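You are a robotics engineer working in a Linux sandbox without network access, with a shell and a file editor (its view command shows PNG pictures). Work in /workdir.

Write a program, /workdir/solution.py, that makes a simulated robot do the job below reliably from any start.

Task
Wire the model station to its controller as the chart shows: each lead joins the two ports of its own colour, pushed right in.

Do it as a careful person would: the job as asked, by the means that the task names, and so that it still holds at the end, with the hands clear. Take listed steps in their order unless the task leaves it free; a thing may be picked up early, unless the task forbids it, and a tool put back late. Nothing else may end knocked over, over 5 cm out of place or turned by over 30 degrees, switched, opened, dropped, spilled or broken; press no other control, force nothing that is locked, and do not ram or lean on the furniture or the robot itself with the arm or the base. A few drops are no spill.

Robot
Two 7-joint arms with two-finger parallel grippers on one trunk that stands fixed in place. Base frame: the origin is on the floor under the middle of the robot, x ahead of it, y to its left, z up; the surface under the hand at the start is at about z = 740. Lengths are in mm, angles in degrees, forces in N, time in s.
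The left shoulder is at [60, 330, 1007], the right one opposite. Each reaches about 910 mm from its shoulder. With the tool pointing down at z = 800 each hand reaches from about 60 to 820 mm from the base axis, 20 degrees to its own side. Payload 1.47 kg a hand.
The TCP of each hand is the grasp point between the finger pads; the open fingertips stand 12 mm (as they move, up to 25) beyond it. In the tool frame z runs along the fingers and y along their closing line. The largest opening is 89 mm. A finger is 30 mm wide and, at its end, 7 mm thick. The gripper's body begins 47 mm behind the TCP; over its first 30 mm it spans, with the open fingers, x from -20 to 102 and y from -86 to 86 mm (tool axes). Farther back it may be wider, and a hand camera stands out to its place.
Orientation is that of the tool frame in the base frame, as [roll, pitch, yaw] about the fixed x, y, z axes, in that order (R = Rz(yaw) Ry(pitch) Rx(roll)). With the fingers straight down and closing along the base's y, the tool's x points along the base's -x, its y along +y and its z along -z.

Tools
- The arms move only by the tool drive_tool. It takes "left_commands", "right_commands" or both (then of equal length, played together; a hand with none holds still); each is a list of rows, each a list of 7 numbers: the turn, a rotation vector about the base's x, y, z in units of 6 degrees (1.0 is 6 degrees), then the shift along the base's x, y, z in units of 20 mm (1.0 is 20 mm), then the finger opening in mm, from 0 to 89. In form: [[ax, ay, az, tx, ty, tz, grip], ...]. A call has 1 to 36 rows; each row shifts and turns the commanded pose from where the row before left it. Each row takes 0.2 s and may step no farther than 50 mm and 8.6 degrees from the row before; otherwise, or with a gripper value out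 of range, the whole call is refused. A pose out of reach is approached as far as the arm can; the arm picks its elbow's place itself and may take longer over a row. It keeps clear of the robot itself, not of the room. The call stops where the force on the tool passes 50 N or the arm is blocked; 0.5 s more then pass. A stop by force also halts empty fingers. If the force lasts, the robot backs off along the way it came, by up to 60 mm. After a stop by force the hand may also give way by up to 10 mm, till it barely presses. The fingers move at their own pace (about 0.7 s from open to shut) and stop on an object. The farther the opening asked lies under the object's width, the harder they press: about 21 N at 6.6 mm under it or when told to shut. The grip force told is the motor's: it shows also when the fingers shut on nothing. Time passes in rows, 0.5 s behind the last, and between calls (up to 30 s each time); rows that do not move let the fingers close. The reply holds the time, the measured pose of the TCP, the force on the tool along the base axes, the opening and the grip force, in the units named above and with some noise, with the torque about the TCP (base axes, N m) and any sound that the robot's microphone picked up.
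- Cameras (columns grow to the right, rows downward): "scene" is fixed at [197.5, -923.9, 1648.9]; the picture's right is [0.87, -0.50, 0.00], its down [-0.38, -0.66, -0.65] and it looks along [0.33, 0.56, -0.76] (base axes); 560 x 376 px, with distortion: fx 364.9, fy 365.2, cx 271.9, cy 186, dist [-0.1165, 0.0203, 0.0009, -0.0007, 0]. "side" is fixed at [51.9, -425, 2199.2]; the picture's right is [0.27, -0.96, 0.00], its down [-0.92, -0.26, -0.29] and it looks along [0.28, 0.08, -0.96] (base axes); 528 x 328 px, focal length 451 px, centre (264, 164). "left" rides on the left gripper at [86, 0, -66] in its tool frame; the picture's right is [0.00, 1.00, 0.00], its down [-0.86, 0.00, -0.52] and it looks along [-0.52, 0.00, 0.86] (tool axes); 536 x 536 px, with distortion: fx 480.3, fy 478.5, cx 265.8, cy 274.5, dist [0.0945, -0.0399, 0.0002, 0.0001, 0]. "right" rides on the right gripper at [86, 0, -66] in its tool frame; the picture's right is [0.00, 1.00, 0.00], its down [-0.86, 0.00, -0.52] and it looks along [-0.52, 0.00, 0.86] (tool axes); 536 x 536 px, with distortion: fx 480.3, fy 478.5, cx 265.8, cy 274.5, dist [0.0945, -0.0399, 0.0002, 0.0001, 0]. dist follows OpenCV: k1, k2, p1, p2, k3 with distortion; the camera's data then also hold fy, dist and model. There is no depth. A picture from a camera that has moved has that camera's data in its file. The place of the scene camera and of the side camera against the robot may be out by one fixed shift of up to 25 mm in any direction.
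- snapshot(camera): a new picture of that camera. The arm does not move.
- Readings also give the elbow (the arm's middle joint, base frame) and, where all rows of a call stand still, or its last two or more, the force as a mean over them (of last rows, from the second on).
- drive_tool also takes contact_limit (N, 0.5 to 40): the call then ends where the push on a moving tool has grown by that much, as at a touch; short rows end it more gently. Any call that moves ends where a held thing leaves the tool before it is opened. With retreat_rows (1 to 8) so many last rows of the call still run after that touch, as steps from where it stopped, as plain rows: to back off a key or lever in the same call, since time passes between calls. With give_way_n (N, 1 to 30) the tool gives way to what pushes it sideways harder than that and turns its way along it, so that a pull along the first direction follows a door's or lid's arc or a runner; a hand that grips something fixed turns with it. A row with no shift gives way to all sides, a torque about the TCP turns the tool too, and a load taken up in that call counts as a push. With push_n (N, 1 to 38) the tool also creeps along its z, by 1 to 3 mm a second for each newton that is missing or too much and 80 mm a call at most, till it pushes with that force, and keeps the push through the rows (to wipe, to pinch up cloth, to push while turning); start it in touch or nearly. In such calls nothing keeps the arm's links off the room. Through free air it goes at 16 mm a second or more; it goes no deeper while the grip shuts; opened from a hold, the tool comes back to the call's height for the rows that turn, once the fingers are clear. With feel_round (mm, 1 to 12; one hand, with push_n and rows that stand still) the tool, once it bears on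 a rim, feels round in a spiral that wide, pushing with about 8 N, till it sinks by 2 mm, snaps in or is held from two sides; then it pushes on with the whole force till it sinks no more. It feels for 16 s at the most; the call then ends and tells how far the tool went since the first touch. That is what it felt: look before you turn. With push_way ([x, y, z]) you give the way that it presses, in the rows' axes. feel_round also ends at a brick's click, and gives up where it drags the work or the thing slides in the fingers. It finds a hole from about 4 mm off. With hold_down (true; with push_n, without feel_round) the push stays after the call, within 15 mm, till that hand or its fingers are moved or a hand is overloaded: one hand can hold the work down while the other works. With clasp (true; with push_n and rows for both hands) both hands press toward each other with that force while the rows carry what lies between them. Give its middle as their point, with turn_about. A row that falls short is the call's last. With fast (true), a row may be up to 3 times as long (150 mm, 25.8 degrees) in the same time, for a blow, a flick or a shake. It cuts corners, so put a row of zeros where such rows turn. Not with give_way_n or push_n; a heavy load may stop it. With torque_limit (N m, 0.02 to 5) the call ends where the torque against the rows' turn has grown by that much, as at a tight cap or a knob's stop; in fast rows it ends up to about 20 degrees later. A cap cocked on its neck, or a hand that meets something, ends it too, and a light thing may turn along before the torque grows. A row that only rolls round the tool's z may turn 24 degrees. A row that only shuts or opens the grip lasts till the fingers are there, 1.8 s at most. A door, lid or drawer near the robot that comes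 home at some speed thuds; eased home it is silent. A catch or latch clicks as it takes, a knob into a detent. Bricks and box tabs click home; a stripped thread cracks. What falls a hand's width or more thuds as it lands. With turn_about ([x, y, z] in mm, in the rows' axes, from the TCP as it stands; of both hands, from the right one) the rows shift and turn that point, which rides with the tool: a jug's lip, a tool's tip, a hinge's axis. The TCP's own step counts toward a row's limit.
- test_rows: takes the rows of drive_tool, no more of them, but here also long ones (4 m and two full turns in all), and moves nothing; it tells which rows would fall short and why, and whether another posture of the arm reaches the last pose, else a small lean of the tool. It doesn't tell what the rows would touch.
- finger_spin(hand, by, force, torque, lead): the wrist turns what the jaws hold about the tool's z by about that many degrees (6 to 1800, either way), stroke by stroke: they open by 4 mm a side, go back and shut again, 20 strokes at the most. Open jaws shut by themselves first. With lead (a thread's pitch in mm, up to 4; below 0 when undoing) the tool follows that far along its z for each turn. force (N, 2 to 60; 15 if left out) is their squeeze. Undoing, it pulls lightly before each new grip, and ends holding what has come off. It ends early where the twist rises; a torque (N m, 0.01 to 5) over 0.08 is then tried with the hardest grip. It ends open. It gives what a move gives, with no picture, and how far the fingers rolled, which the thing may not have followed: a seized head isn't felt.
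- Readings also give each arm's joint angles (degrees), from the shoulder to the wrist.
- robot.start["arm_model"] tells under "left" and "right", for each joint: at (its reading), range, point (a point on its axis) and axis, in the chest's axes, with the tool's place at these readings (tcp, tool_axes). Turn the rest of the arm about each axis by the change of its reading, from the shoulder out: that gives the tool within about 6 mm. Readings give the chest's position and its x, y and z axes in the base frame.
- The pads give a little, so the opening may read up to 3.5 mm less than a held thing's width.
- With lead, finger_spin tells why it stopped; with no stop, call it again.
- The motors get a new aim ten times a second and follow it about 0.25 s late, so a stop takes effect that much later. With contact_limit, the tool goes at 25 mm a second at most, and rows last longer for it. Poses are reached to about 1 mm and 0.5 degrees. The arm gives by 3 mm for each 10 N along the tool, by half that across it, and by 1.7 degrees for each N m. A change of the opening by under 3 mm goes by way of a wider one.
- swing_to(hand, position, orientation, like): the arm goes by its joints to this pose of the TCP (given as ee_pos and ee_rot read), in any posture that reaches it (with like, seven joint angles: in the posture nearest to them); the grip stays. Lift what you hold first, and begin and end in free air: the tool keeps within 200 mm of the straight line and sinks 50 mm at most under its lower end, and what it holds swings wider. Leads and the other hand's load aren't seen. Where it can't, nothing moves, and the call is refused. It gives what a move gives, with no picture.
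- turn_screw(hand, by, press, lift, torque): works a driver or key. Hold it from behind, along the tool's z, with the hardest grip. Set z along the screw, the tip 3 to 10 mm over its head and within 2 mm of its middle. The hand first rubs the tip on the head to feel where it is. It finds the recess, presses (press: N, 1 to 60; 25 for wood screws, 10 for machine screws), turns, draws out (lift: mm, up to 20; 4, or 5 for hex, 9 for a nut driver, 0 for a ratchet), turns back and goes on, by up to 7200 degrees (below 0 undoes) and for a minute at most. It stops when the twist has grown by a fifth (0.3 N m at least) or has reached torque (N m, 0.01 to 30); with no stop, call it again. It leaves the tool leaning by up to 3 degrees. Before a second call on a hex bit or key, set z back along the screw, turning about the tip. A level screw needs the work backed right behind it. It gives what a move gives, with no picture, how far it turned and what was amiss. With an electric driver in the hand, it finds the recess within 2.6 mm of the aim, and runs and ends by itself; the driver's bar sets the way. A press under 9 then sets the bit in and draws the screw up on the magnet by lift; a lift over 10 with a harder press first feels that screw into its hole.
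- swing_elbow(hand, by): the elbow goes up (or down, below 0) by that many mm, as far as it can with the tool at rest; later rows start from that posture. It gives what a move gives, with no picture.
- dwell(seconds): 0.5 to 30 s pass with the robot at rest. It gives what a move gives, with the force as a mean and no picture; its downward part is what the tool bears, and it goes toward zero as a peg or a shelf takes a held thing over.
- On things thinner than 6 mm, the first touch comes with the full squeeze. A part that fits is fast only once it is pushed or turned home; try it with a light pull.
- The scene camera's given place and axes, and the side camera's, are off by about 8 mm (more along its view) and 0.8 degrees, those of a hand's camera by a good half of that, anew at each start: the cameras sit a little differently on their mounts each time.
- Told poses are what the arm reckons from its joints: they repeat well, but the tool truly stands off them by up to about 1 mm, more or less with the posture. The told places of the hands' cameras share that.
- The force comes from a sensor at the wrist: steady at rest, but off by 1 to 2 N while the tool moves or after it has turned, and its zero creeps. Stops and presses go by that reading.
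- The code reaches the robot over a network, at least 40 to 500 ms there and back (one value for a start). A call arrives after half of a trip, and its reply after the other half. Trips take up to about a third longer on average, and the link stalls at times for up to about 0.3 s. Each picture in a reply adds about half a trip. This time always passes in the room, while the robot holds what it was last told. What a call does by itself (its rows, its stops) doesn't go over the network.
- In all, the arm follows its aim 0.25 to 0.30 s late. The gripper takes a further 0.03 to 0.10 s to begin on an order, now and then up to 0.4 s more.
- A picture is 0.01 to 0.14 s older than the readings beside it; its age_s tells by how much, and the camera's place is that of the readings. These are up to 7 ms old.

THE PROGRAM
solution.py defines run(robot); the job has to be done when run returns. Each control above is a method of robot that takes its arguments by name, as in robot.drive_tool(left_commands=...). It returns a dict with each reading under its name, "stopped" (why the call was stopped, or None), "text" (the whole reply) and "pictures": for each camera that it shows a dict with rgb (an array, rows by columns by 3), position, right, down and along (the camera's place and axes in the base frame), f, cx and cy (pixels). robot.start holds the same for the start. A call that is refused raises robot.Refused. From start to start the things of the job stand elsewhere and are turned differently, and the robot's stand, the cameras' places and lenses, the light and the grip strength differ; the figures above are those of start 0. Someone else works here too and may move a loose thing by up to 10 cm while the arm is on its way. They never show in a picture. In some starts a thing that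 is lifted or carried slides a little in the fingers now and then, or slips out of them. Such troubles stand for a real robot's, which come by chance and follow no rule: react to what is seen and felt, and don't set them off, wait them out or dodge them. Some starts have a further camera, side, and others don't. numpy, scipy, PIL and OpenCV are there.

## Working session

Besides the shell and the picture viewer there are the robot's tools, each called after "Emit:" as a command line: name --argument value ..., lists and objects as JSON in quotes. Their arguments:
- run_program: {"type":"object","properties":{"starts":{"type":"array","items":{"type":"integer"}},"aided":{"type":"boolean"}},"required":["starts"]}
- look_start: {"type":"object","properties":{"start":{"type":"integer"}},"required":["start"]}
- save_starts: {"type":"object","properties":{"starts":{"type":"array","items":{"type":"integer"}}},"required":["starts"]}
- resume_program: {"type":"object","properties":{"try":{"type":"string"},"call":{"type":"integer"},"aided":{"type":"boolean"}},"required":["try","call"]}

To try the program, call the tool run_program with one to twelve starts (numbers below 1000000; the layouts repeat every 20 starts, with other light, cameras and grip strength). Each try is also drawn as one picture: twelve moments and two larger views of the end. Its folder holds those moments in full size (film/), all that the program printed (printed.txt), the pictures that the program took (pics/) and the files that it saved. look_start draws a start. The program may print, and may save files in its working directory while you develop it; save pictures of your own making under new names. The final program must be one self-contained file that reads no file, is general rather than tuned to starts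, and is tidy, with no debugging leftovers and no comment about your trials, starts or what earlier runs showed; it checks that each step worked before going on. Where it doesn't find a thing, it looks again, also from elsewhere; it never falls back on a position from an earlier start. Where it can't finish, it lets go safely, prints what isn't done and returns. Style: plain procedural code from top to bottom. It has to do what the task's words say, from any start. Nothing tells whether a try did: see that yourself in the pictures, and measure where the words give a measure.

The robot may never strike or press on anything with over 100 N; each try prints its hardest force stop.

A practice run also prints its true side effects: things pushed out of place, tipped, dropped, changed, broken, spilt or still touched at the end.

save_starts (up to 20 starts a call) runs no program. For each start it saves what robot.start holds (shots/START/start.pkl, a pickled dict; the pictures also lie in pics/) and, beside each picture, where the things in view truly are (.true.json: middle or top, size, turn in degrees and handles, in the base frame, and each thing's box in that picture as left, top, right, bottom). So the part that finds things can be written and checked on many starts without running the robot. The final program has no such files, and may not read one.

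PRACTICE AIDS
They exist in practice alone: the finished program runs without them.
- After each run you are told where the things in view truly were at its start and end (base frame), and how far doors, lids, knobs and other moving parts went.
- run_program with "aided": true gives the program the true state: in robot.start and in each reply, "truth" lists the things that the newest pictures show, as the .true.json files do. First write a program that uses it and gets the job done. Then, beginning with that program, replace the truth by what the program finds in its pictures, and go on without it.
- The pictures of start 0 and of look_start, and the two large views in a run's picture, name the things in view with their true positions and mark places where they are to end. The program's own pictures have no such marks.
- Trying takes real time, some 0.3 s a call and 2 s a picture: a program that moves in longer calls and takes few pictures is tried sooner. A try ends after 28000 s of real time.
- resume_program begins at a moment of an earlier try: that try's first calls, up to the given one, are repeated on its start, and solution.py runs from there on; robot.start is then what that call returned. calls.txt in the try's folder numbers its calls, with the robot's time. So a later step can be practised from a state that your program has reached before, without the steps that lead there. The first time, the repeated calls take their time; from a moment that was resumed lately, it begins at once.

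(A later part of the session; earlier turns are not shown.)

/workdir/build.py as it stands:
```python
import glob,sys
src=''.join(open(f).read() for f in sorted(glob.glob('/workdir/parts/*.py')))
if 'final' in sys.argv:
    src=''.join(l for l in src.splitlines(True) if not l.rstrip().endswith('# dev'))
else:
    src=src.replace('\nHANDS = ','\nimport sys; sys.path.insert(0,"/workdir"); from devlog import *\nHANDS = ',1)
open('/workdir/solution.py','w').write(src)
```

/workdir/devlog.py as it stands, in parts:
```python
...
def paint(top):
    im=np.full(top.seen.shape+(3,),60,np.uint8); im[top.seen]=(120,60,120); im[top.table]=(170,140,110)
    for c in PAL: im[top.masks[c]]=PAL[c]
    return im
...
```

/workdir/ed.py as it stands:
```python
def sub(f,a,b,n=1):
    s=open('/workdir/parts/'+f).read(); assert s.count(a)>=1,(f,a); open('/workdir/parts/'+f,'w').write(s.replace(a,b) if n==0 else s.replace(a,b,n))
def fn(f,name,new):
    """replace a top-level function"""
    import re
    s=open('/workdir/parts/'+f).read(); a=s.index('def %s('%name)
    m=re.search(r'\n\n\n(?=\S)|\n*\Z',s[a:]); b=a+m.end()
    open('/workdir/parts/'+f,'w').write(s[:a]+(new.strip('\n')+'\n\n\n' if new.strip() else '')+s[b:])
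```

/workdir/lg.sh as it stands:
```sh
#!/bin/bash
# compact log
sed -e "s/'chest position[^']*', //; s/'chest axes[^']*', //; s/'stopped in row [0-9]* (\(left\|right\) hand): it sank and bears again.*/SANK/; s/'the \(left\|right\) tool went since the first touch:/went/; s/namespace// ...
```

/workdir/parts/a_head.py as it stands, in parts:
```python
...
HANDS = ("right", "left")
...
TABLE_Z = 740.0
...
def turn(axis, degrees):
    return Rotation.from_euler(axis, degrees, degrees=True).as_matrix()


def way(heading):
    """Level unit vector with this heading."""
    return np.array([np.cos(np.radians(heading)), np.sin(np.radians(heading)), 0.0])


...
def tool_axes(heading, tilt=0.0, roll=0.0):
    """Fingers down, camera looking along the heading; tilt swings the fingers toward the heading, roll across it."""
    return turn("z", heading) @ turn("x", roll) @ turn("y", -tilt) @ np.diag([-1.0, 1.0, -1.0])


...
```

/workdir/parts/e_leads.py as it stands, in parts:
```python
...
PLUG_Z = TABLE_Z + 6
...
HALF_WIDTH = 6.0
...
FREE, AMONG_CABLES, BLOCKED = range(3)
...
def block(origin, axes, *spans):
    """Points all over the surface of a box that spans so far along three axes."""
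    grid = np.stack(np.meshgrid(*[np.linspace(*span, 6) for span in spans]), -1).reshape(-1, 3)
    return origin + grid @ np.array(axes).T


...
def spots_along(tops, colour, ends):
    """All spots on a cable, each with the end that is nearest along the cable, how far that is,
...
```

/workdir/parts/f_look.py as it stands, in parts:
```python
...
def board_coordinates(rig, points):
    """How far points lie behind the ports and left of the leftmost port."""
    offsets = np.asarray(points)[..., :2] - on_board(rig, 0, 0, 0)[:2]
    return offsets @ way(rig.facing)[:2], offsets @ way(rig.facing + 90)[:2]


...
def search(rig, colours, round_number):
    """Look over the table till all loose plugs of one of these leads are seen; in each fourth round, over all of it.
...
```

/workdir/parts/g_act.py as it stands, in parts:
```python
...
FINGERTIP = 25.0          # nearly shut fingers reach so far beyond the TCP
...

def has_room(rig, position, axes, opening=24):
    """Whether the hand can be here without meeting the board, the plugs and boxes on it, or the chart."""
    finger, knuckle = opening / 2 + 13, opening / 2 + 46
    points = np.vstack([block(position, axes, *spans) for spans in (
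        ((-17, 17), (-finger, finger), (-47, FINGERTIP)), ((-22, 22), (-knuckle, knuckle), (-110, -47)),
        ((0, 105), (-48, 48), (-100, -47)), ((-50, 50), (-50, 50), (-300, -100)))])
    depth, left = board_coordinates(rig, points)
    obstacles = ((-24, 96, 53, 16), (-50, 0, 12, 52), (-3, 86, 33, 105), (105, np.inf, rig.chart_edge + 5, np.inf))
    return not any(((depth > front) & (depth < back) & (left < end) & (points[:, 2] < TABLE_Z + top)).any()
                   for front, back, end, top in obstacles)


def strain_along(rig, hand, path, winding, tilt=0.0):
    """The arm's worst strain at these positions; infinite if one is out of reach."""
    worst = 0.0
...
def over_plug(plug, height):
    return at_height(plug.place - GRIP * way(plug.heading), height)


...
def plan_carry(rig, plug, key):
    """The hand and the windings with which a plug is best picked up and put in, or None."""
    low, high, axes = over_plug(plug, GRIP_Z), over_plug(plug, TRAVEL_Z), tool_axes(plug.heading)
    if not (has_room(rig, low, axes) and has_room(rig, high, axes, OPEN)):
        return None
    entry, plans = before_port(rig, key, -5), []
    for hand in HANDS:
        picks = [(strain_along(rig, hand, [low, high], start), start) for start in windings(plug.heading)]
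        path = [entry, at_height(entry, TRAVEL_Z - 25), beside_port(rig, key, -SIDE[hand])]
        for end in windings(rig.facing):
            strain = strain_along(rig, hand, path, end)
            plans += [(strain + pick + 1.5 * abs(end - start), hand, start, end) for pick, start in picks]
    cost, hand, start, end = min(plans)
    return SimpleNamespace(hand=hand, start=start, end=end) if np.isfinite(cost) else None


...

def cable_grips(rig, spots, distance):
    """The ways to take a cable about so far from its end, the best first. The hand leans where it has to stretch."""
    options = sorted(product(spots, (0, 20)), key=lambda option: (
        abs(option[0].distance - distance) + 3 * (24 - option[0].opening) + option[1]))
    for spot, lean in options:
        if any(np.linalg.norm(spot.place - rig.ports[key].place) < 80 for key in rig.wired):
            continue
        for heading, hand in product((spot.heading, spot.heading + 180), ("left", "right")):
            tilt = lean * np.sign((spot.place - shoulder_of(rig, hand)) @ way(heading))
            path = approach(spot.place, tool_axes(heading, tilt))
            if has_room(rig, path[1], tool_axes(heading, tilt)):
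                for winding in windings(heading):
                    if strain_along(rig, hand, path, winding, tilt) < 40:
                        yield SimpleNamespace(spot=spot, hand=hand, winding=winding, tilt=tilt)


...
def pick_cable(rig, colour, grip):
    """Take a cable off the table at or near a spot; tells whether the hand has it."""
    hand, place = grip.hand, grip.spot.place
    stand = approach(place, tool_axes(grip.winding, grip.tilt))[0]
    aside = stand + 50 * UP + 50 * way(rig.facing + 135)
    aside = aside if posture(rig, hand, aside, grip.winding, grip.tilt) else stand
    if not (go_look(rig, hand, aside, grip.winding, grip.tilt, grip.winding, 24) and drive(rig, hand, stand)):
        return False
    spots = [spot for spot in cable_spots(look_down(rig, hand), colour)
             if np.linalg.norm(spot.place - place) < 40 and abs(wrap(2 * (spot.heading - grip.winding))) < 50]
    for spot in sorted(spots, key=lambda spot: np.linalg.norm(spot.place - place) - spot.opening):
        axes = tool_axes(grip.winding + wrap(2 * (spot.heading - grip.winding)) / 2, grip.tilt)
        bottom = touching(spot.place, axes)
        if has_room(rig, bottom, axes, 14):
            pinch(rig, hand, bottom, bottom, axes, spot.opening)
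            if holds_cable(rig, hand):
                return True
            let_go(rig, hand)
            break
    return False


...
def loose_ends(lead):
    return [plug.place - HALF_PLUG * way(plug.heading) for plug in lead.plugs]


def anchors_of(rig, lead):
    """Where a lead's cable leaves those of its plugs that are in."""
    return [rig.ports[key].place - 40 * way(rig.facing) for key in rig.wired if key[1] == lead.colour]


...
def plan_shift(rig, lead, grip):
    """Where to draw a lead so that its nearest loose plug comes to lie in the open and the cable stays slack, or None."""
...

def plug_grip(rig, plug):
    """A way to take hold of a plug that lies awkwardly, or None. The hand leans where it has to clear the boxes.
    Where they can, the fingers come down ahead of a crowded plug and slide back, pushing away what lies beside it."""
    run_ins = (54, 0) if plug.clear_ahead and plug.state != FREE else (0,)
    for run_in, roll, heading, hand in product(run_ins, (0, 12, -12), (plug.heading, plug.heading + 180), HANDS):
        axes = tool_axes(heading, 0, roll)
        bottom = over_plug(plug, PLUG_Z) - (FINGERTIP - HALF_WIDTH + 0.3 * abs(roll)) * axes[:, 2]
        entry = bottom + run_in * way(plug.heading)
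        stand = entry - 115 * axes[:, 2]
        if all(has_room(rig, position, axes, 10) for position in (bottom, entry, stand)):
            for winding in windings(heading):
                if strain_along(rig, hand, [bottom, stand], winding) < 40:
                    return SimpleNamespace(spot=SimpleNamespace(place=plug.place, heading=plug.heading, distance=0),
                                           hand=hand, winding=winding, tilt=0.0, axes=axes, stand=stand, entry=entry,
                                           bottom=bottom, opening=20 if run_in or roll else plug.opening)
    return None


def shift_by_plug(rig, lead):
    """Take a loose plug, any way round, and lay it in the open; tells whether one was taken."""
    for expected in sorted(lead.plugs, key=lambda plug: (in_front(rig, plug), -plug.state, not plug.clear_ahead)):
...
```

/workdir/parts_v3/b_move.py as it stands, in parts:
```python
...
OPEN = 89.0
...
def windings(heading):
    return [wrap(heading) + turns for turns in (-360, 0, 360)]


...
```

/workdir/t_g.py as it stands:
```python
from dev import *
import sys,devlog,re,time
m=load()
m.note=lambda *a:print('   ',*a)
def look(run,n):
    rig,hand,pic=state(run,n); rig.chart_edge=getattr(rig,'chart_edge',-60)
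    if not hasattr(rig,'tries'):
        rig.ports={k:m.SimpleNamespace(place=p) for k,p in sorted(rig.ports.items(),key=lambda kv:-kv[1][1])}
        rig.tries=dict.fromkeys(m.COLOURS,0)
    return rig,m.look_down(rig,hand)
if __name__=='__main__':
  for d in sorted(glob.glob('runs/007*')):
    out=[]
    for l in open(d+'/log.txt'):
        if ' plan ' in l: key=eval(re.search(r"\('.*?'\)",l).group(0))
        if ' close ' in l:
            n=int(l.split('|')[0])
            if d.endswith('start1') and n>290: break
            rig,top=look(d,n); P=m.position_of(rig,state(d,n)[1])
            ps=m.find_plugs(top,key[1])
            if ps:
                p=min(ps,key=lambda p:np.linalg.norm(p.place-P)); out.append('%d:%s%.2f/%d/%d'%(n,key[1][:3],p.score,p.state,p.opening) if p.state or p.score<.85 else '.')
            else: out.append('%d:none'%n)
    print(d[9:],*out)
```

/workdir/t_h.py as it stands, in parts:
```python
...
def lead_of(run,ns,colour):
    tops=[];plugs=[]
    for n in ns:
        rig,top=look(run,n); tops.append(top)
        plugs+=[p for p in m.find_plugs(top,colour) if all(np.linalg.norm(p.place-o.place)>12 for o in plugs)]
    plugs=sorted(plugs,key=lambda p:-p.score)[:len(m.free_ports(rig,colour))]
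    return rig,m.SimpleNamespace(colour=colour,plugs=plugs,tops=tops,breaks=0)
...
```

View /workdir/v/m.png

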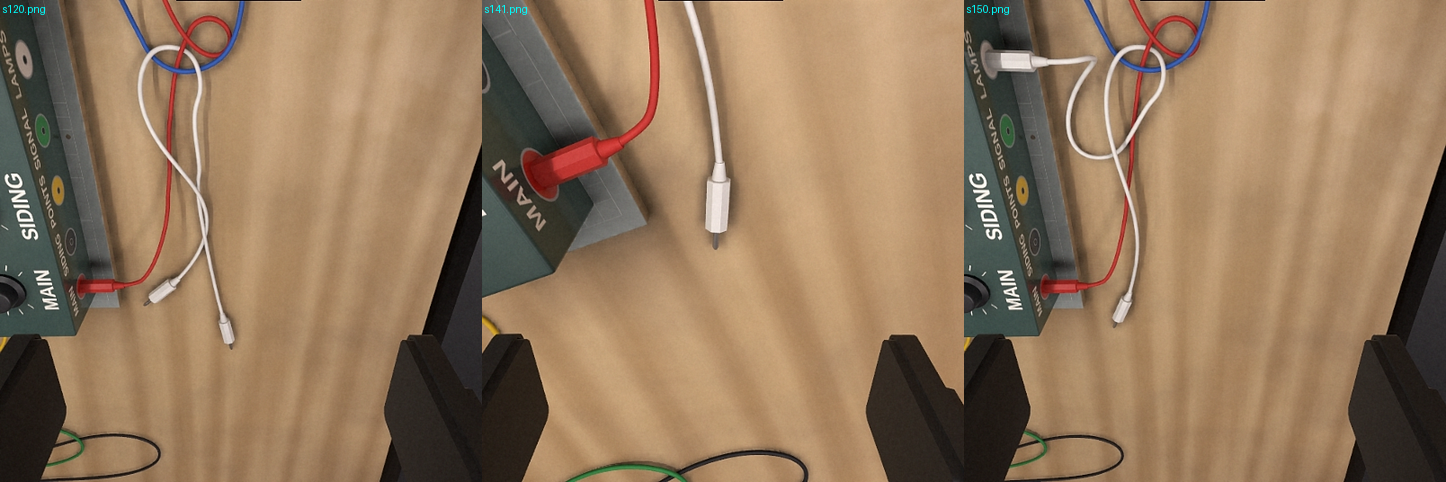

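```bash
cd /workdir && python3 - <<'EOF'
from ed import *
fn('g_act.py','has_room','''
def has_room(rig, position, axes, opening=24):
    """Whether the hand can be here without meeting the board, the plugs, boxes and fittings on it, or the chart."""
    parts = [((-22, 22), (-opening / 2 - 45, opening / 2 + 45), (-110, -47)),
             ((0, 105), (-48, 48), (-100, -47)), ((-50, 50), (-50, 50), (-300, -100))]
    parts += [((-17, 17), (-opening / 2 - thick, opening / 2 + thick), length)
              for thick, length in ((8, (0, FINGERTIP)), (15, (-25, 0)), (26, (-47, -25)))]
    points = np.vstack([block(position, axes, *spans) for spans in parts])
    depth, left = board_coordinates(rig, points)
    obstacles = ((-23, 96, 52, 16), (-46, 0, 10, 50), (-3, 86, 33, 83), (12, 86, 33, 105),
                 (105, np.inf, rig.chart_edge + 5, np.inf))
    return not any(((depth > front) & (depth < back) & (left < end) & (points[:, 2] < TABLE_Z + top)).any()
                   for front, back, end, top in obstacles)
''')
sub('g_act.py','''    if not (has_room(rig, low, axes) and has_room(rig, high, axes, OPEN)):''','''    if not (has_room(rig, low, axes, plug.opening) and has_room(rig, high, axes, OPEN)):''')
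fn('g_act.py','plug_grip','''
def plug_grip(rig, plug):
    """A way to take hold of a plug that lies awkwardly, or None. The hand leans where it has to clear the boxes.
    Where they can, the fingers come down ahead of a crowded plug and slide back, pushing away what lies beside it."""
    run_ins = (54, 0) if plug.clear_ahead and plug.state != FREE else (0,)
    rolls = (0, 12, -12) if rig.tries[plug.colour] % 2 else (12, -12, 0)
    for run_in, roll, heading, hand in product(run_ins, rolls, (plug.heading, plug.heading + 180), HANDS):
        axes = tool_axes(heading, 0, roll)
        opening = 20 if run_in or roll or plug.state == FREE else plug.opening
        bottom = over_plug(plug, PLUG_Z) - (FINGERTIP - HALF_WIDTH + 0.3 * abs(roll)) * axes[:, 2]
        entry = bottom + run_in * way(plug.heading)
        stand = entry - 115 * axes[:, 2]
        if all(has_room(rig, position, axes, opening) for position in (bottom, entry, stand)):
            for winding in windings(heading):
                if strain_along(rig, hand, [bottom, stand], winding) < 40:
                    return SimpleNamespace(spot=SimpleNamespace(place=plug.place, heading=plug.heading, distance=0),
                                           hand=hand, winding=winding, tilt=0.0, axes=axes, opening=opening,
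                                           stand=stand, entry=entry, bottom=bottom)
    return None
''')
sub('g_act.py','''if has_room(rig, path[1], tool_axes(heading, tilt)):''','''if has_room(rig, path[1], tool_axes(heading, tilt), spot.opening):''')
sub('g_act.py','''if has_room(rig, bottom, axes, 14):''','''if has_room(rig, bottom, axes, spot.opening):''')
EOF
cat > t_k.py <<'EOF'
from t_h import *
for run,ns,c in (('runs/010_start27',[150],'white'),('runs/009_start27',[98],'white')):
  for tr in (1,2):
    rig,lead=lead_of(run,ns,c); rig.tries[c]=tr
    for p in lead.plugs:
        g=m.plug_grip(rig,p); print('  plug',p.place,p.heading,round(p.score,2),p.state,p.clear_ahead,g and (g.hand,g.winding,g.entry,g.bottom,g.axes[:,2],m.plan_shift(rig,lead,g)),m.plan_carry(rig,p,('station',c)))
rig,lead=lead_of('runs/010_start27',[150],'white')
sp=m.spots_along(lead.tops,'white',m.anchors_of(rig,lead)+m.loose_ends(lead))
for s in sp: print(s.place,s.opening,s.end,int(s.distance),int(s.heading))
print(len(list(m.cable_grips(rig,sp,45))))
import cv2; cv2.imwrite('v/m.png',cv2.resize(devlog.paint(lead.tops[0])[::-1,:,::-1],None,fx=1.3,fy=1.3))
EOF
OPENBLAS_NUM_THREADS=1 python3 t_k.py | cut -c1-250 | sed 's/array//g; s/np.float64//g'
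```

```text
  plug [465. -88. 746.] 68.0 0.89 0 True ('right', 68.0, ([461.63, -96.34, 765.  ]), ([461.63, -96.34, 765.  ]), ([ 0.,  0., -1.]), namespace(end=([389.28, -83.65, 815.  ]))) None
  plug [465. -88. 746.] 68.0 0.89 0 True ('right', 248.0, ([457.27, -94.58, 768.11]), ([457.27, -94.58, 768.11]), ([ 0.19, -0.08, -0.98]), namespace(end=([389.28, -83.65, 815.  ]))) None
  plug [453. -96. 746.] 88.0 0.9 2 True ('right', 88.0, ([454.57, -51.03, 765.  ]), ([ 452.69, -104.99,  765.  ]), ([ 0.,  0., -1.]), namespace(end=([389.02, -53.65, 815.  ]))) namespace(hand='right', start=88.0, end=0.49290924128
  plug [ 469. -107.  746.] 73.0 0.82 2 True None None
  plug [453. -96. 746.] 88.0 0.9 2 True ('right', 268.0, ([449.87, -50.86, 768.11]), ([ 447.99, -104.83,  768.11]), ([ 0.21, -0.01, -0.98]), namespace(end=([389.02, -53.65, 815.  ]))) namespace(hand='right', start=88.0, end=0.4929
  plug [ 469. -107.  746.] 73.0 0.82 2 True None None
[ 445.61 -147.04  746.  ] 14 1 36 79
[ 447.14 -140.21  746.  ] 14 1 29 77
[ 448.83 -133.07  746.  ] 14 1 22 75
[ 450.62 -126.21  746.  ] 14 1 15 75
[ 457.41 -294.    746.  ] 14 0 51 -93
[ 457.45 -286.97  746.  ] 14 0 58 -90
[ 449.59 -130.69  746.  ] 14 1 19 75
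[ 450.79 -125.93  746.  ] 14 1 15 75
[ 452.5  -119.23  746.  ] 14 1 8 72
[ 457.46 -293.89  746.  ] 14 0 52 -93
[ 457.54 -286.97  746.  ] 14 0 58 -90
8
```

```bash
cd /workdir && python3 - <<'EOF'
from ed import *
sub('g_act.py','''    parts = [((-22, 22), (-opening / 2 - 45, opening / 2 + 45), (-110, -47)),
             ((0, 105), (-48, 48), (-100, -47)), ((-50, 50), (-50, 50), (-300, -100))]
    parts += [((-17, 17), (-opening / 2 - thick, opening / 2 + thick), length)
              for thick, length in ((8, (0, FINGERTIP)), (15, (-25, 0)), (26, (-47, -25)))]
''','''    parts = [((0, 105), (-48, 48), (-100, -47)), ((-50, 50), (-50, 50), (-300, -100))]
    parts += [((-half, half), (-opening / 2 - thick, opening / 2 + thick), length)
              for half, thick, length in ((17, 8, (0, FINGERTIP)), (17, 17, (-30, 0)), (22, 47, (-110, -30)))]
''')
sub('g_act.py','''    for run_in, roll, heading, hand in product(run_ins, rolls, (plug.heading, plug.heading + 180), HANDS):
        axes = tool_axes(heading, 0, roll)
''','''    for run_in, roll, reverse, hand in product(run_ins, rolls, (0, 180), HANDS):
        heading, axes = plug.heading + reverse, tool_axes(plug.heading, 0, roll) @ turn("z", reverse)
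''')
sub('g_act.py','''def cable_grips(rig, spots, distance):''','''def cable_grips(rig, lead, spots, distance):''')
sub('g_act.py','''cable_grips(rig, spots, distance):''','''cable_grips(rig, lead, spots, distance):''')
sub('g_act.py','''        if any(np.linalg.norm(spot.place - rig.ports[key].place) < 80 for key in rig.wired):''','''        if any(np.linalg.norm(spot.place - anchor) < 60 for anchor in anchors_of(rig, lead)):''')
EOF
sed -i 's/m.cable_grips(rig,sp,45)/m.cable_grips(rig,lead,sp,45)/' t_k.py; OPENBLAS_NUM_THREADS=1 python3 t_k.py | cut -c1-230 | sed 's/array//g; s/np.float64//g' | grep -v '^\['
cat > dev_cfg.py <<'EOF'
import os,re
start=int(re.search(r'start(\d+)',os.getcwd()).group(1))
RESUME=None
DROPS=[('station','white'),('controller','yellow'),('station','black')] if 1000<=start<2000 else []
EOF
python3 build.py
```

```text
  plug [465. -88. 746.] 68.0 0.89 0 True ('right', 68.0, ([461.63, -96.34, 765.  ]), ([461.63, -96.34, 765.  ]), ([ 0.,  0., -1.]), namespace(end=([389.28, -83.65, 815.  ]))) None
  plug [465. -88. 746.] 68.0 0.89 0 True ('right', 68.0, ([457.27, -94.58, 768.11]), ([457.27, -94.58, 768.11]), ([ 0.19, -0.08, -0.98]), namespace(end=([389.28, -83.65, 815.  ]))) None
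  plug [453. -96. 746.] 88.0 0.9 2 True ('right', 88.0, ([454.57, -51.03, 765.  ]), ([ 452.69, -104.99,  765.  ]), ([ 0.,  0., -1.]), namespace(end=([389.02, -53.65, 815.  ]))) namespace(hand='right', start=88.
  plug [ 469. -107.  746.] 73.0 0.82 2 True None None
  plug [453. -96. 746.] 88.0 0.9 2 True ('right', 88.0, ([449.87, -50.86, 768.11]), ([ 447.99, -104.83,  768.11]), ([ 0.21, -0.01, -0.98]), namespace(end=([389.02, -53.65, 815.  ]))) namespace(hand='right', sta
  plug [ 469. -107.  746.] 73.0 0.82 2 True None None
40
```

Emit:
run_program --starts '[47,48,1011,1012,1014,1015,56,59]'

```text
start 47: the program ran to its end; ended at 781 s after 383 calls; force stops 0; side effects: none; picture: runs/011_start47/film.png
truly, at the start (base frame, mm): yellow lead middle [726.0, -16.0, 742.0]; yellow plug middle [845.0, 75.0, 746.0], turned 115.0 degrees; yellow plug middle [862.0, 39.0, 746.0], turned 115.0 degrees; red lead middle [296.0, -197.0, 744.0]; red plug middle [236.0, -59.0, 746.0], turned -165.0 degrees; red plug middle [274.0, -48.0, 746.0], turned -165.0 degrees; blue lead middle [327.0, -188.0, 743.0]; blue plug middle [310.0, -38.0, 746.0], turned 178.0 degrees; blue plug middle [350.0, -39.0, 746.0], turned 178.0 degrees; white lead middle [380.0, -123.0, 743.0]; white plug middle [434.0, 18.0, 746.0], turned 150.0 degrees; white plug middle [469.0, -2.0, 746.0], turned 150.0 degrees; black lead middle [592.0, 175.0, 742.0]; black plug middle [735.0, 223.0, 746.0], turned 96.0 degrees; black plug middle [739.0, 183.0, 746.0], turned 96.0 degrees; green lead middle [688.0, 152.0, 743.0]
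truly, at the end (base frame, mm): yellow lead middle [431.0, -417.0, 765.0]; yellow plug middle [510.0, -234.0, 781.0], turned -92.0 degrees; yellow plug middle [514.0, -600.0, 781.0], turned 90.0 degrees; red lead middle [437.0, -353.0, 762.0]; red plug middle [513.0, -508.0, 781.0], turned -86.0 degrees; red plug middle [509.0, -142.0, 781.0], turned 89.0 degrees; blue lead middle [398.0, -503.0, 766.0]; blue plug middle [514.0, -646.0, 781.0], turned 78.0 degrees; blue plug middle [511.0, -372.0, 781.0], turned 91.0 degrees; white lead middle [451.0, -487.0, 768.0]; white plug middle [515.0, -692.0, 781.0], turned 91.0 degrees; white plug middle [511.0, -326.0, 781.0], turned 92.0 degrees; black lead middle [406.0, -325.0, 760.0]; black plug middle [512.0, -462.0, 781.0], turned 87.0 degrees; black plug middle [510.0, -188.0, 781.0], turned 90.0 degrees; green lead middle [418.0, -410.0, 767.0]
All six leads are plugged in.

start 48: the program ran to its end; ended at 779 s after 353 calls; force stops 0; side effects: none; picture: runs/011_start48/film.png
truly, at the start (base frame, mm): yellow lead middle [624.0, 76.0, 744.0]; yellow plug middle [763.0, 19.0, 746.0], turned 60.0 degrees; yellow plug middle [744.0, -15.0, 746.0], turned 60.0 degrees; red lead middle [230.0, -235.0, 742.0]; red plug middle [216.0, -85.0, 746.0], turned 173.0 degrees; red plug middle [256.0, -89.0, 746.0], turned 173.0 degrees; blue lead middle [336.0, -240.0, 744.0]; blue plug middle [303.0, -94.0, 746.0], turned -178.0 degrees; blue plug middle [342.0, -92.0, 746.0], turned -178.0 degrees; white lead middle [399.0, -181.0, 742.0]; white plug middle [387.0, -30.0, 746.0], turned 171.0 degrees; white plug middle [426.0, -36.0, 746.0], turned 171.0 degrees; black lead middle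 [585.0, 73.0, 744.0]; black plug middle [727.0, 123.0, 746.0], turned 99.0 degrees; black plug middle [734.0, 84.0, 746.0], turned 99.0 degrees; green lead middle [686.0, 69.0, 744.0]
truly, at the end (base frame, mm): yellow lead middle [417.0, -489.0, 774.0]; yellow plug middle [500.0, -305.0, 781.0], turned -89.0 degrees; yellow plug middle [509.0, -671.0, 781.0], turned 91.0 degrees; red lead middle [419.0, -400.0, 766.0]; red plug middle [507.0, -579.0, 781.0], turned 89.0 degrees; red plug middle [498.0, -213.0, 781.0], turned 90.0 degrees; blue lead middle [408.0, -579.0, 755.0]; blue plug middle [510.0, -717.0, 781.0], turned 87.0 degrees; blue plug middle [504.0, -443.0, 781.0], turned 91.0 degrees; white lead middle [428.0, -581.0, 764.0]; white plug middle [511.0, -763.0, 781.0], turned -89.0 degrees; white plug middle [503.0, -397.0, 781.0], turned 91.0 degrees; black lead middle [398.0, -405.0, 758.0]; black plug middle [499.0, -259.0, 781.0], turned -90.0 degrees; black plug middle [506.0, -533.0, 781.0], turned -111.0 degrees; green lead middle [379.0, -489.0, 771.0]
All six leads are plugged in.

start 1011: the program ran to its end; ended at 2354 s after 1080 calls; force stops 0; side effects: none; picture: runs/011_start1011/film.png
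truly, at the start (base frame, mm): yellow lead middle [686.0, 148.0, 745.0]; yellow plug middle [833.0, 112.0, 746.0], turned 65.0 degrees; yellow plug middle [816.0, 76.0, 746.0], turned 65.0 degrees; red lead middle [243.0, -90.0, 742.0]; red plug middle [236.0, 61.0, 746.0], turned 169.0 degrees; red plug middle [275.0, 54.0, 746.0], turned 169.0 degrees; blue lead middle [344.0, -120.0, 742.0]; blue plug middle [311.0, 28.0, 746.0], turned 179.0 degrees; blue plug middle [351.0, 28.0, 746.0], turned 180.0 degrees; white lead middle [442.0, -120.0, 742.0]; white plug middle [398.0, 24.0, 746.0], turned -176.0 degrees; white plug middle [437.0, 28.0, 746.0], turned -176.0 degrees; black lead middle [601.0, 232.0, 744.0]; black plug middle [718.0, 328.0, 746.0], turned 119.0 degrees; black plug middle [738.0, 293.0, 746.0], turned 119.0 degrees; green lead middle [626.0, 136.0, 742.0]
truly, at the end (base frame, mm): yellow lead middle [340.0, 375.0, 608.0]; yellow plug middle [394.0, 277.0, 781.0], turned 84.0 degrees; red lead middle [291.0, 198.0, 753.0]; red plug middle [365.0, 4.0, 781.0], turned -81.0 degrees; red plug middle [407.0, 368.0, 781.0], turned 80.0 degrees; blue lead middle [303.0, 51.0, 770.0]; blue plug middle [349.0, -133.0, 781.0], turned -97.0 degrees; blue plug middle [380.0, 139.0, 781.0], turned 82.0 degrees; white lead middle [258.0, 17.0, 763.0]; white plug middle [344.0, -179.0, 781.0], turned 83.0 degrees; white plug middle [386.0, 185.0, 781.0], turned 82.0 degrees; black lead middle [289.0, 202.0, 764.0]; black plug middle [363.0, 51.0, 780.0], turned -96.0 degrees; black plug middle [401.0, 322.0, 781.0], turned 83.0 degrees; green lead middle [275.0, 123.0, 764.0]; green plug middle [391.0, 231.0, 781.0], turned -118.0 degrees
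Not plugged in: yellow at the station

start 1012: the program ran to its end; ended at 2727 s after 1183 calls; force stops 0; side effects: none; picture: runs/011_start1012/film.png
truly, at the start (base frame, mm): yellow lead middle [705.0, 29.0, 742.0]; yellow plug middle [845.0, -27.0, 746.0], turned 55.0 degrees; yellow plug middle [822.0, -60.0, 746.0], turned 55.0 degrees; red lead middle [254.0, -148.0, 744.0]; red plug middle [218.0, -1.0, 746.0], turned -179.0 degrees; red plug middle [258.0, 0.0, 746.0], turned -179.0 degrees; blue lead middle [328.0, -179.0, 742.0]; blue plug middle [305.0, -30.0, 746.0], turned 176.0 degrees; blue plug middle [345.0, -32.0, 746.0], turned 176.0 degrees; white lead middle [449.0, -188.0, 748.0]; white plug middle [398.0, -46.0, 746.0], turned -172.0 degrees; white plug middle [437.0, -40.0, 746.0], turned -172.0 degrees; black lead middle [672.0, 235.0, 744.0]; black plug middle [820.0, 266.0, 746.0], turned 89.0 degrees; black plug middle [819.0, 226.0, 746.0], turned 89.0 degrees; green lead middle [740.0, 163.0, 742.0]
truly, at the end (base frame, mm): yellow lead middle [340.0, -159.0, 772.0]; yellow plug middle [367.0, 34.0, 781.0], turned -78.0 degrees; yellow plug middle [442.0, -324.0, 781.0], turned -77.0 degrees; red lead middle [335.0, -77.0, 760.0]; red plug middle [423.0, -234.0, 781.0], turned 87.0 degrees; red plug middle [350.0, 124.0, 781.0], turned 101.0 degrees; blue lead middle [356.0, -259.0, 757.0]; blue plug middle [451.0, -369.0, 781.0], turned 101.0 degrees; blue plug middle [396.0, -101.0, 781.0], turned 101.0 degrees; white lead middle [357.0, -253.0, 766.0]; white plug middle [386.0, -56.0, 781.0], turned -73.0 degrees; white plug middle [461.0, -414.0, 781.0], turned -78.0 degrees; black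 lead middle [316.0, -67.0, 769.0]; black plug middle [358.0, 79.0, 781.0], turned -79.0 degrees; black plug middle [414.0, -189.0, 781.0], turned -79.0 degrees; green lead middle [346.0, -161.0, 761.0]
All six leads are plugged in.

start 1014: the program ran to its end; ended at 2359 s after 992 calls; force stops 0; side effects: none; picture: runs/011_start1014/film.png
truly, at the start (base frame, mm): yellow lead middle [628.0, 124.0, 743.0]; yellow plug middle [779.0, 123.0, 746.0], turned 79.0 degrees; yellow plug middle [772.0, 84.0, 746.0], turned 80.0 degrees; red lead middle [293.0, -60.0, 743.0]; red plug middle [233.0, 78.0, 746.0], turned -166.0 degrees; red plug middle [272.0, 87.0, 746.0], turned -166.0 degrees; blue lead middle [341.0, -70.0, 744.0]; blue plug middle [311.0, 78.0, 746.0], turned 180.0 degrees; blue plug middle [351.0, 78.0, 746.0], turned 180.0 degrees; white lead middle [402.0, -83.0, 742.0]; white plug middle [381.0, 66.0, 746.0], turned 176.0 degrees; white plug middle [421.0, 64.0, 746.0], turned 176.0 degrees; black lead middle [600.0, 329.0, 742.0]; black plug middle [750.0, 345.0, 746.0], turned 83.0 degrees; black plug middle [746.0, 305.0, 746.0], turned 83.0 degrees; green lead middle [758.0, 121.0, 743.0]
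truly, at the end (base frame, mm): yellow lead middle [398.0, -118.0, 762.0]; yellow plug middle [503.0, -85.0, 781.0], turned -93.0 degrees; yellow plug middle [487.0, -7.0, 758.0], turned 124.0 degrees; red lead middle [427.0, -183.0, 774.0]; red plug middle [493.0, -358.0, 781.0], turned 83.0 degrees; red plug middle [506.0, 7.0, 781.0], turned 86.0 degrees; blue lead middle [430.0, -298.0, 763.0]; blue plug middle [488.0, -496.0, 781.0], turned 82.0 degrees; blue plug middle [498.0, -223.0, 781.0], turned 87.0 degrees; white lead middle [435.0, -371.0, 768.0]; white plug middle [486.0, -542.0, 781.0], turned -98.0 degrees; white plug middle [499.0, -177.0, 781.0], turned 87.0 degrees; black lead middle [386.0, -176.0, 781.0]; black plug middle [495.0, -312.0, 781.0], turned 88.0 degrees; black plug middle [504.0, -39.0, 781.0], turned 82.0 degrees; green lead middle [390.0, -267.0, 754.0]
Not plugged in: yellow at the station

start 1015: the program ran to its end; ended at 2318 s after 932 calls; force stops 0; side effects: none; picture: runs/011_start1015/film.png
truly, at the start (base frame, mm): yellow lead middle [626.0, 54.0, 745.0]; yellow plug middle [733.0, 161.0, 746.0], turned 123.0 degrees; yellow plug middle [755.0, 128.0, 746.0], turned 123.0 degrees; red lead middle [266.0, -50.0, 743.0]; red plug middle [227.0, 96.0, 746.0], turned -177.0 degrees; red plug middle [267.0, 98.0, 746.0], turned -177.0 degrees; blue lead middle [345.0, -56.0, 743.0]; blue plug middle [304.0, 89.0, 746.0], turned -177.0 degrees; blue plug middle [344.0, 92.0, 746.0], turned -177.0 degrees; white lead middle [406.0, -59.0, 742.0]; white plug middle [378.0, 89.0, 746.0], turned 178.0 degrees; white plug middle [418.0, 88.0, 746.0], turned 178.0 degrees; black lead middle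 [632.0, 343.0, 742.0]; black plug middle [777.0, 386.0, 746.0], turned 94.0 degrees; black plug middle [780.0, 346.0, 746.0], turned 94.0 degrees; green lead middle [745.0, 197.0, 746.0]
truly, at the end (base frame, mm): yellow lead middle [370.0, -149.0, 753.0]; yellow plug middle [476.0, -117.0, 748.0], turned -45.0 degrees; yellow plug middle [507.0, -156.0, 781.0], turned -95.0 degrees; red lead middle [416.0, -250.0, 764.0]; red plug middle [504.0, -431.0, 781.0], turned -65.0 degrees; red plug middle [510.0, -65.0, 781.0], turned 87.0 degrees; blue lead middle [421.0, -399.0, 760.0]; blue plug middle [502.0, -568.0, 781.0], turned -89.0 degrees; blue plug middle [507.0, -295.0, 781.0], turned 86.0 degrees; white lead middle [439.0, -443.0, 766.0]; white plug middle [501.0, -615.0, 781.0], turned 89.0 degrees; white plug middle [507.0, -249.0, 781.0], turned 88.0 degrees; black lead middle [407.0, -239.0, 761.0]; black plug middle [510.0, -111.0, 781.0], turned -92.0 degrees; black plug middle [505.0, -385.0, 781.0], turned 128.0 degrees; green lead middle [388.0, -317.0, 767.0]
Not plugged in: yellow at the station

start 56: the program ran to its end; ended at 716 s after 345 calls; force stops 0; side effects: none; picture: runs/011_start56/film.png
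truly, at the start (base frame, mm): yellow lead middle [600.0, 80.0, 746.0]; yellow plug middle [731.0, 156.0, 746.0], turned 108.0 degrees; yellow plug middle [743.0, 119.0, 746.0], turned 108.0 degrees; red lead middle [254.0, -66.0, 742.0]; red plug middle [225.0, 82.0, 746.0], turned -177.0 degrees; red plug middle [264.0, 85.0, 746.0], turned -177.0 degrees; blue lead middle [312.0, -88.0, 744.0]; blue plug middle [305.0, 63.0, 746.0], turned 171.0 degrees; blue plug middle [345.0, 57.0, 746.0], turned 171.0 degrees; white lead middle [414.0, -82.0, 742.0]; white plug middle [380.0, 64.0, 746.0], turned -179.0 degrees; white plug middle [419.0, 65.0, 746.0], turned -179.0 degrees; black lead middle [615.0, 348.0, 742.0]; black plug middle [761.0, 384.0, 746.0], turned 91.0 degrees; black plug middle [762.0, 344.0, 746.0], turned 91.0 degrees; green lead middle [664.0, 169.0, 745.0]
truly, at the end (base frame, mm): yellow lead middle [398.0, -285.0, 770.0]; yellow plug middle [498.0, -108.0, 781.0], turned -92.0 degrees; yellow plug middle [491.0, -474.0, 781.0], turned -92.0 degrees; red lead middle [420.0, -202.0, 767.0]; red plug middle [493.0, -382.0, 781.0], turned 85.0 degrees; red plug middle [500.0, -16.0, 781.0], turned 88.0 degrees; blue lead middle [386.0, -384.0, 756.0]; blue plug middle [490.0, -520.0, 781.0], turned 86.0 degrees; blue plug middle [493.0, -246.0, 781.0], turned 87.0 degrees; white lead middle [418.0, -381.0, 760.0]; white plug middle [490.0, -566.0, 781.0], turned 88.0 degrees; white plug middle [496.0, -200.0, 781.0], turned 89.0 degrees; black lead middle [393.0, -199.0, 757.0]; black plug middle [499.0, -62.0, 781.0], turned -92.0 degrees; black plug middle [494.0, -336.0, 781.0], turned 90.0 degrees; green lead middle [390.0, -285.0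, 758.0]
All six leads are plugged in.

start 59: the program ran to its end; ended at 671 s after 361 calls; force stops 0; side effects: none; picture: runs/011_start59/film.png
truly, at the start (base frame, mm): yellow lead middle [728.0, 258.0, 742.0]; yellow plug middle [877.0, 284.0, 746.0], turned 87.0 degrees; yellow plug middle [875.0, 244.0, 746.0], turned 87.0 degrees; red lead middle [258.0, 39.0, 742.0]; red plug middle [272.0, 186.0, 746.0], turned 177.0 degrees; blue lead middle [347.0, 37.0, 742.0]; blue plug middle [310.0, 183.0, 746.0], turned -179.0 degrees; blue plug middle [350.0, 184.0, 746.0], turned -179.0 degrees; white lead middle [439.0, 17.0, 742.0]; white plug middle [395.0, 161.0, 746.0], turned -176.0 degrees; white plug middle [434.0, 164.0, 746.0], turned -176.0 degrees; black lead middle [689.0, 500.0, 738.0]; black plug middle [834.0, 465.0, 746.0], turned -111.0 degrees; black plug middle [818.0, 427.0, 746.0], turned 68.0 degrees; green lead middle [745.0, 329.0, 744.0]; green plug middle [893.0, 362.0, 746.0], turned 90.0 degrees
truly, at the end (base frame, mm): yellow lead middle [428.0, -196.0, 773.0]; yellow plug middle [500.0, -378.0, 781.0], turned -88.0 degrees; yellow plug middle [507.0, -12.0, 781.0], turned 90.0 degrees; red lead middle [428.0, -112.0, 765.0]; red plug middle [502.0, -286.0, 781.0], turned 87.0 degrees; red plug middle [508.0, 80.0, 781.0], turned 88.0 degrees; blue lead middle [395.0, -256.0, 756.0]; blue plug middle [500.0, -424.0, 781.0], turned 87.0 degrees; white lead middle [398.0, -276.0, 752.0]; white plug middle [499.0, -470.0, 781.0], turned 88.0 degrees; black lead middle [401.0, -105.0, 767.0]; black plug middle [507.0, 34.0, 781.0], turned -91.0 degrees; black plug middle [503.0, -240.0, 781.0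], turned -92.0 degrees; green lead middle [394.0, -189.0, 757.0]; green plug middle [501.0, -332.0, 781.0], turned 88.0 degrees; green plug middle [506.0, -58.0, 781.0], turned 87.0 degrees
All six leads are plugged in.
```

```bash
cd /workdir; for s in 1011 1012; do echo == $s; ./lg.sh runs/011_start$s 150 | sed 's/array//g' | grep -E "DROP|===|review|shifted|laid|pinched|feel|offset" | grep -v -E "feel 16 short (-[0-9.]+|[01]\.[0-9]) .* True" | grep -v -E "offset \[ *-?[01]\.[0-9]* +-?[01]\." | cut -c1-70 | head -42 | tr '\n' ';' ; echo; done
```

```text
== 1011
23|40 === round red 0;60|103 === round blue 0;96|166 === round white 0;122|208 DROP ('station', 'white');146|257 === round white 0;154|271 pinched 2.8 [ 1.1 -0.1  0.7];155|273 shifted False 2.8 [ 293.4 -574.4  815. ];175|324 === round white 1;183|336 pinched 2.8 [-0.2  0.4  1.5];187|346 shifted True 2.8 [ 278.  -453.7  815. ];201|374 === round white 2;211|397 pinched 2.0 [ 0.  -0.3  1.2];214|405 shifted True 2.0 [ 253.4 -572.9  815. ];234|452 === round white 3;255|489 === round black 0;266|508 pinched 2.4 [ 0.2 -0.   1.3];279|546 laid True 2.4;285|554 === round green 0;307|595 === round green 0;318|612 pinched 12.4 [-0.5 -0.6  2.1];321|620 shifted True 12.4 [277.2  56.6 815. ];327|628 === round green 1;346|657 === round black 1;373|703 DROP ('station', 'black');397|756 === round black 0;406|776 pinched 2.4 [-0.2 -0.5  1.5];409|783 shifted True 2.4 [ 404.7 -278.4  815. ];430|833 === round black 1;453|894 === round black 2;462|918 pinched 2.8 [0.2 0.  1.1];466|928 shifted True 2.8 [ 370.4 -127.   815. ];487|981 === round black 3;495|994 pinched 1.6 [-0.5  0.8  1.3];502|1014 shifted True 1.6 [336.1  24.4 815. ];508|1025 === round black 4;523|1058 feel 16 short 3.1 [20.9 -0.8  4.6] -1.2 False  [7.2, -0.9, 4.;524|1075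 feel 20 short 1.7 [22.3 -0.2  4.5] -2.1 False  [1.1, 0.4, 0.1;534|1093 === round yellow 0;542|1104 pinched 2.4 [0.4 0.4 1.6];554|1141 laid True 2.4;560|1151 === round yellow 1;570|1167 DROP ('controller', 'yellow');
== 1012
23|42 === round red 0;59|114 === round blue 0;95|179 === round white 0;114|211 === round white 0;122|224 pinched 12.5 [-0.8  0.4  0.6];125|231 shifted True 12.5 [376.2   0.3 815. ];131|240 === round white 1;140|255 DROP ('station', 'white');158|287 === round white 2;166|304 pinched 2.9 [ 0.1 -0.1  1.2];168|309 shifted False 2.9 [ 263.8 -457.4  815. ];188|361 === round white 3;199|384 pinched 3.8 [0.2 0.5 1.2];201|388 shifted False 3.8 [ 263.8 -457.4  815. ];215|419 === round white 4;223|437 pinched 12.5 [-0.8 -0.4  0.7];226|444 shifted True 12.5 [ 370.9 -571.1  815. ];235|463 === round black 0;243|480 pinched 2.6 [-0.   0.1  1.5];255|519 laid True 2.6;261|530 === round black 1;288|579 DROP ('station', 'black');309|620 === round black 0;328|684 === round black 1;337|705 pinched 0.0 [0.1 0.  3.5];346|722 pinched 2.6 [-0.2 -0.2  1.2];349|730 shifted True 2.6 [ 390.7 -239.2  815. ];370|778 === round black 2;379|801 pinched 2.6 [-0.1 -0.7  1.5];382|808 shifted True 2.6 [ 347.2 -181.8  815. ];403|858 === round black 3;422|909 === round black 4;431|930 pinched 1.9 [-0.2  0.2  1.3];438|950 shifted True 1.9 [292.7  55.3 815. ];448|972 === round green 0;456|990 pinched 2.6 [-0.3  0.4  1.4];468|1028 laid True 2.9;474|1040 === round green 1;528|1156 === round yellow 0;537|1182 pinched 1.9 [-0.3  0.8  1.4];552|1232 laid True 1.9;565|1258 === round yellow 1;
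```

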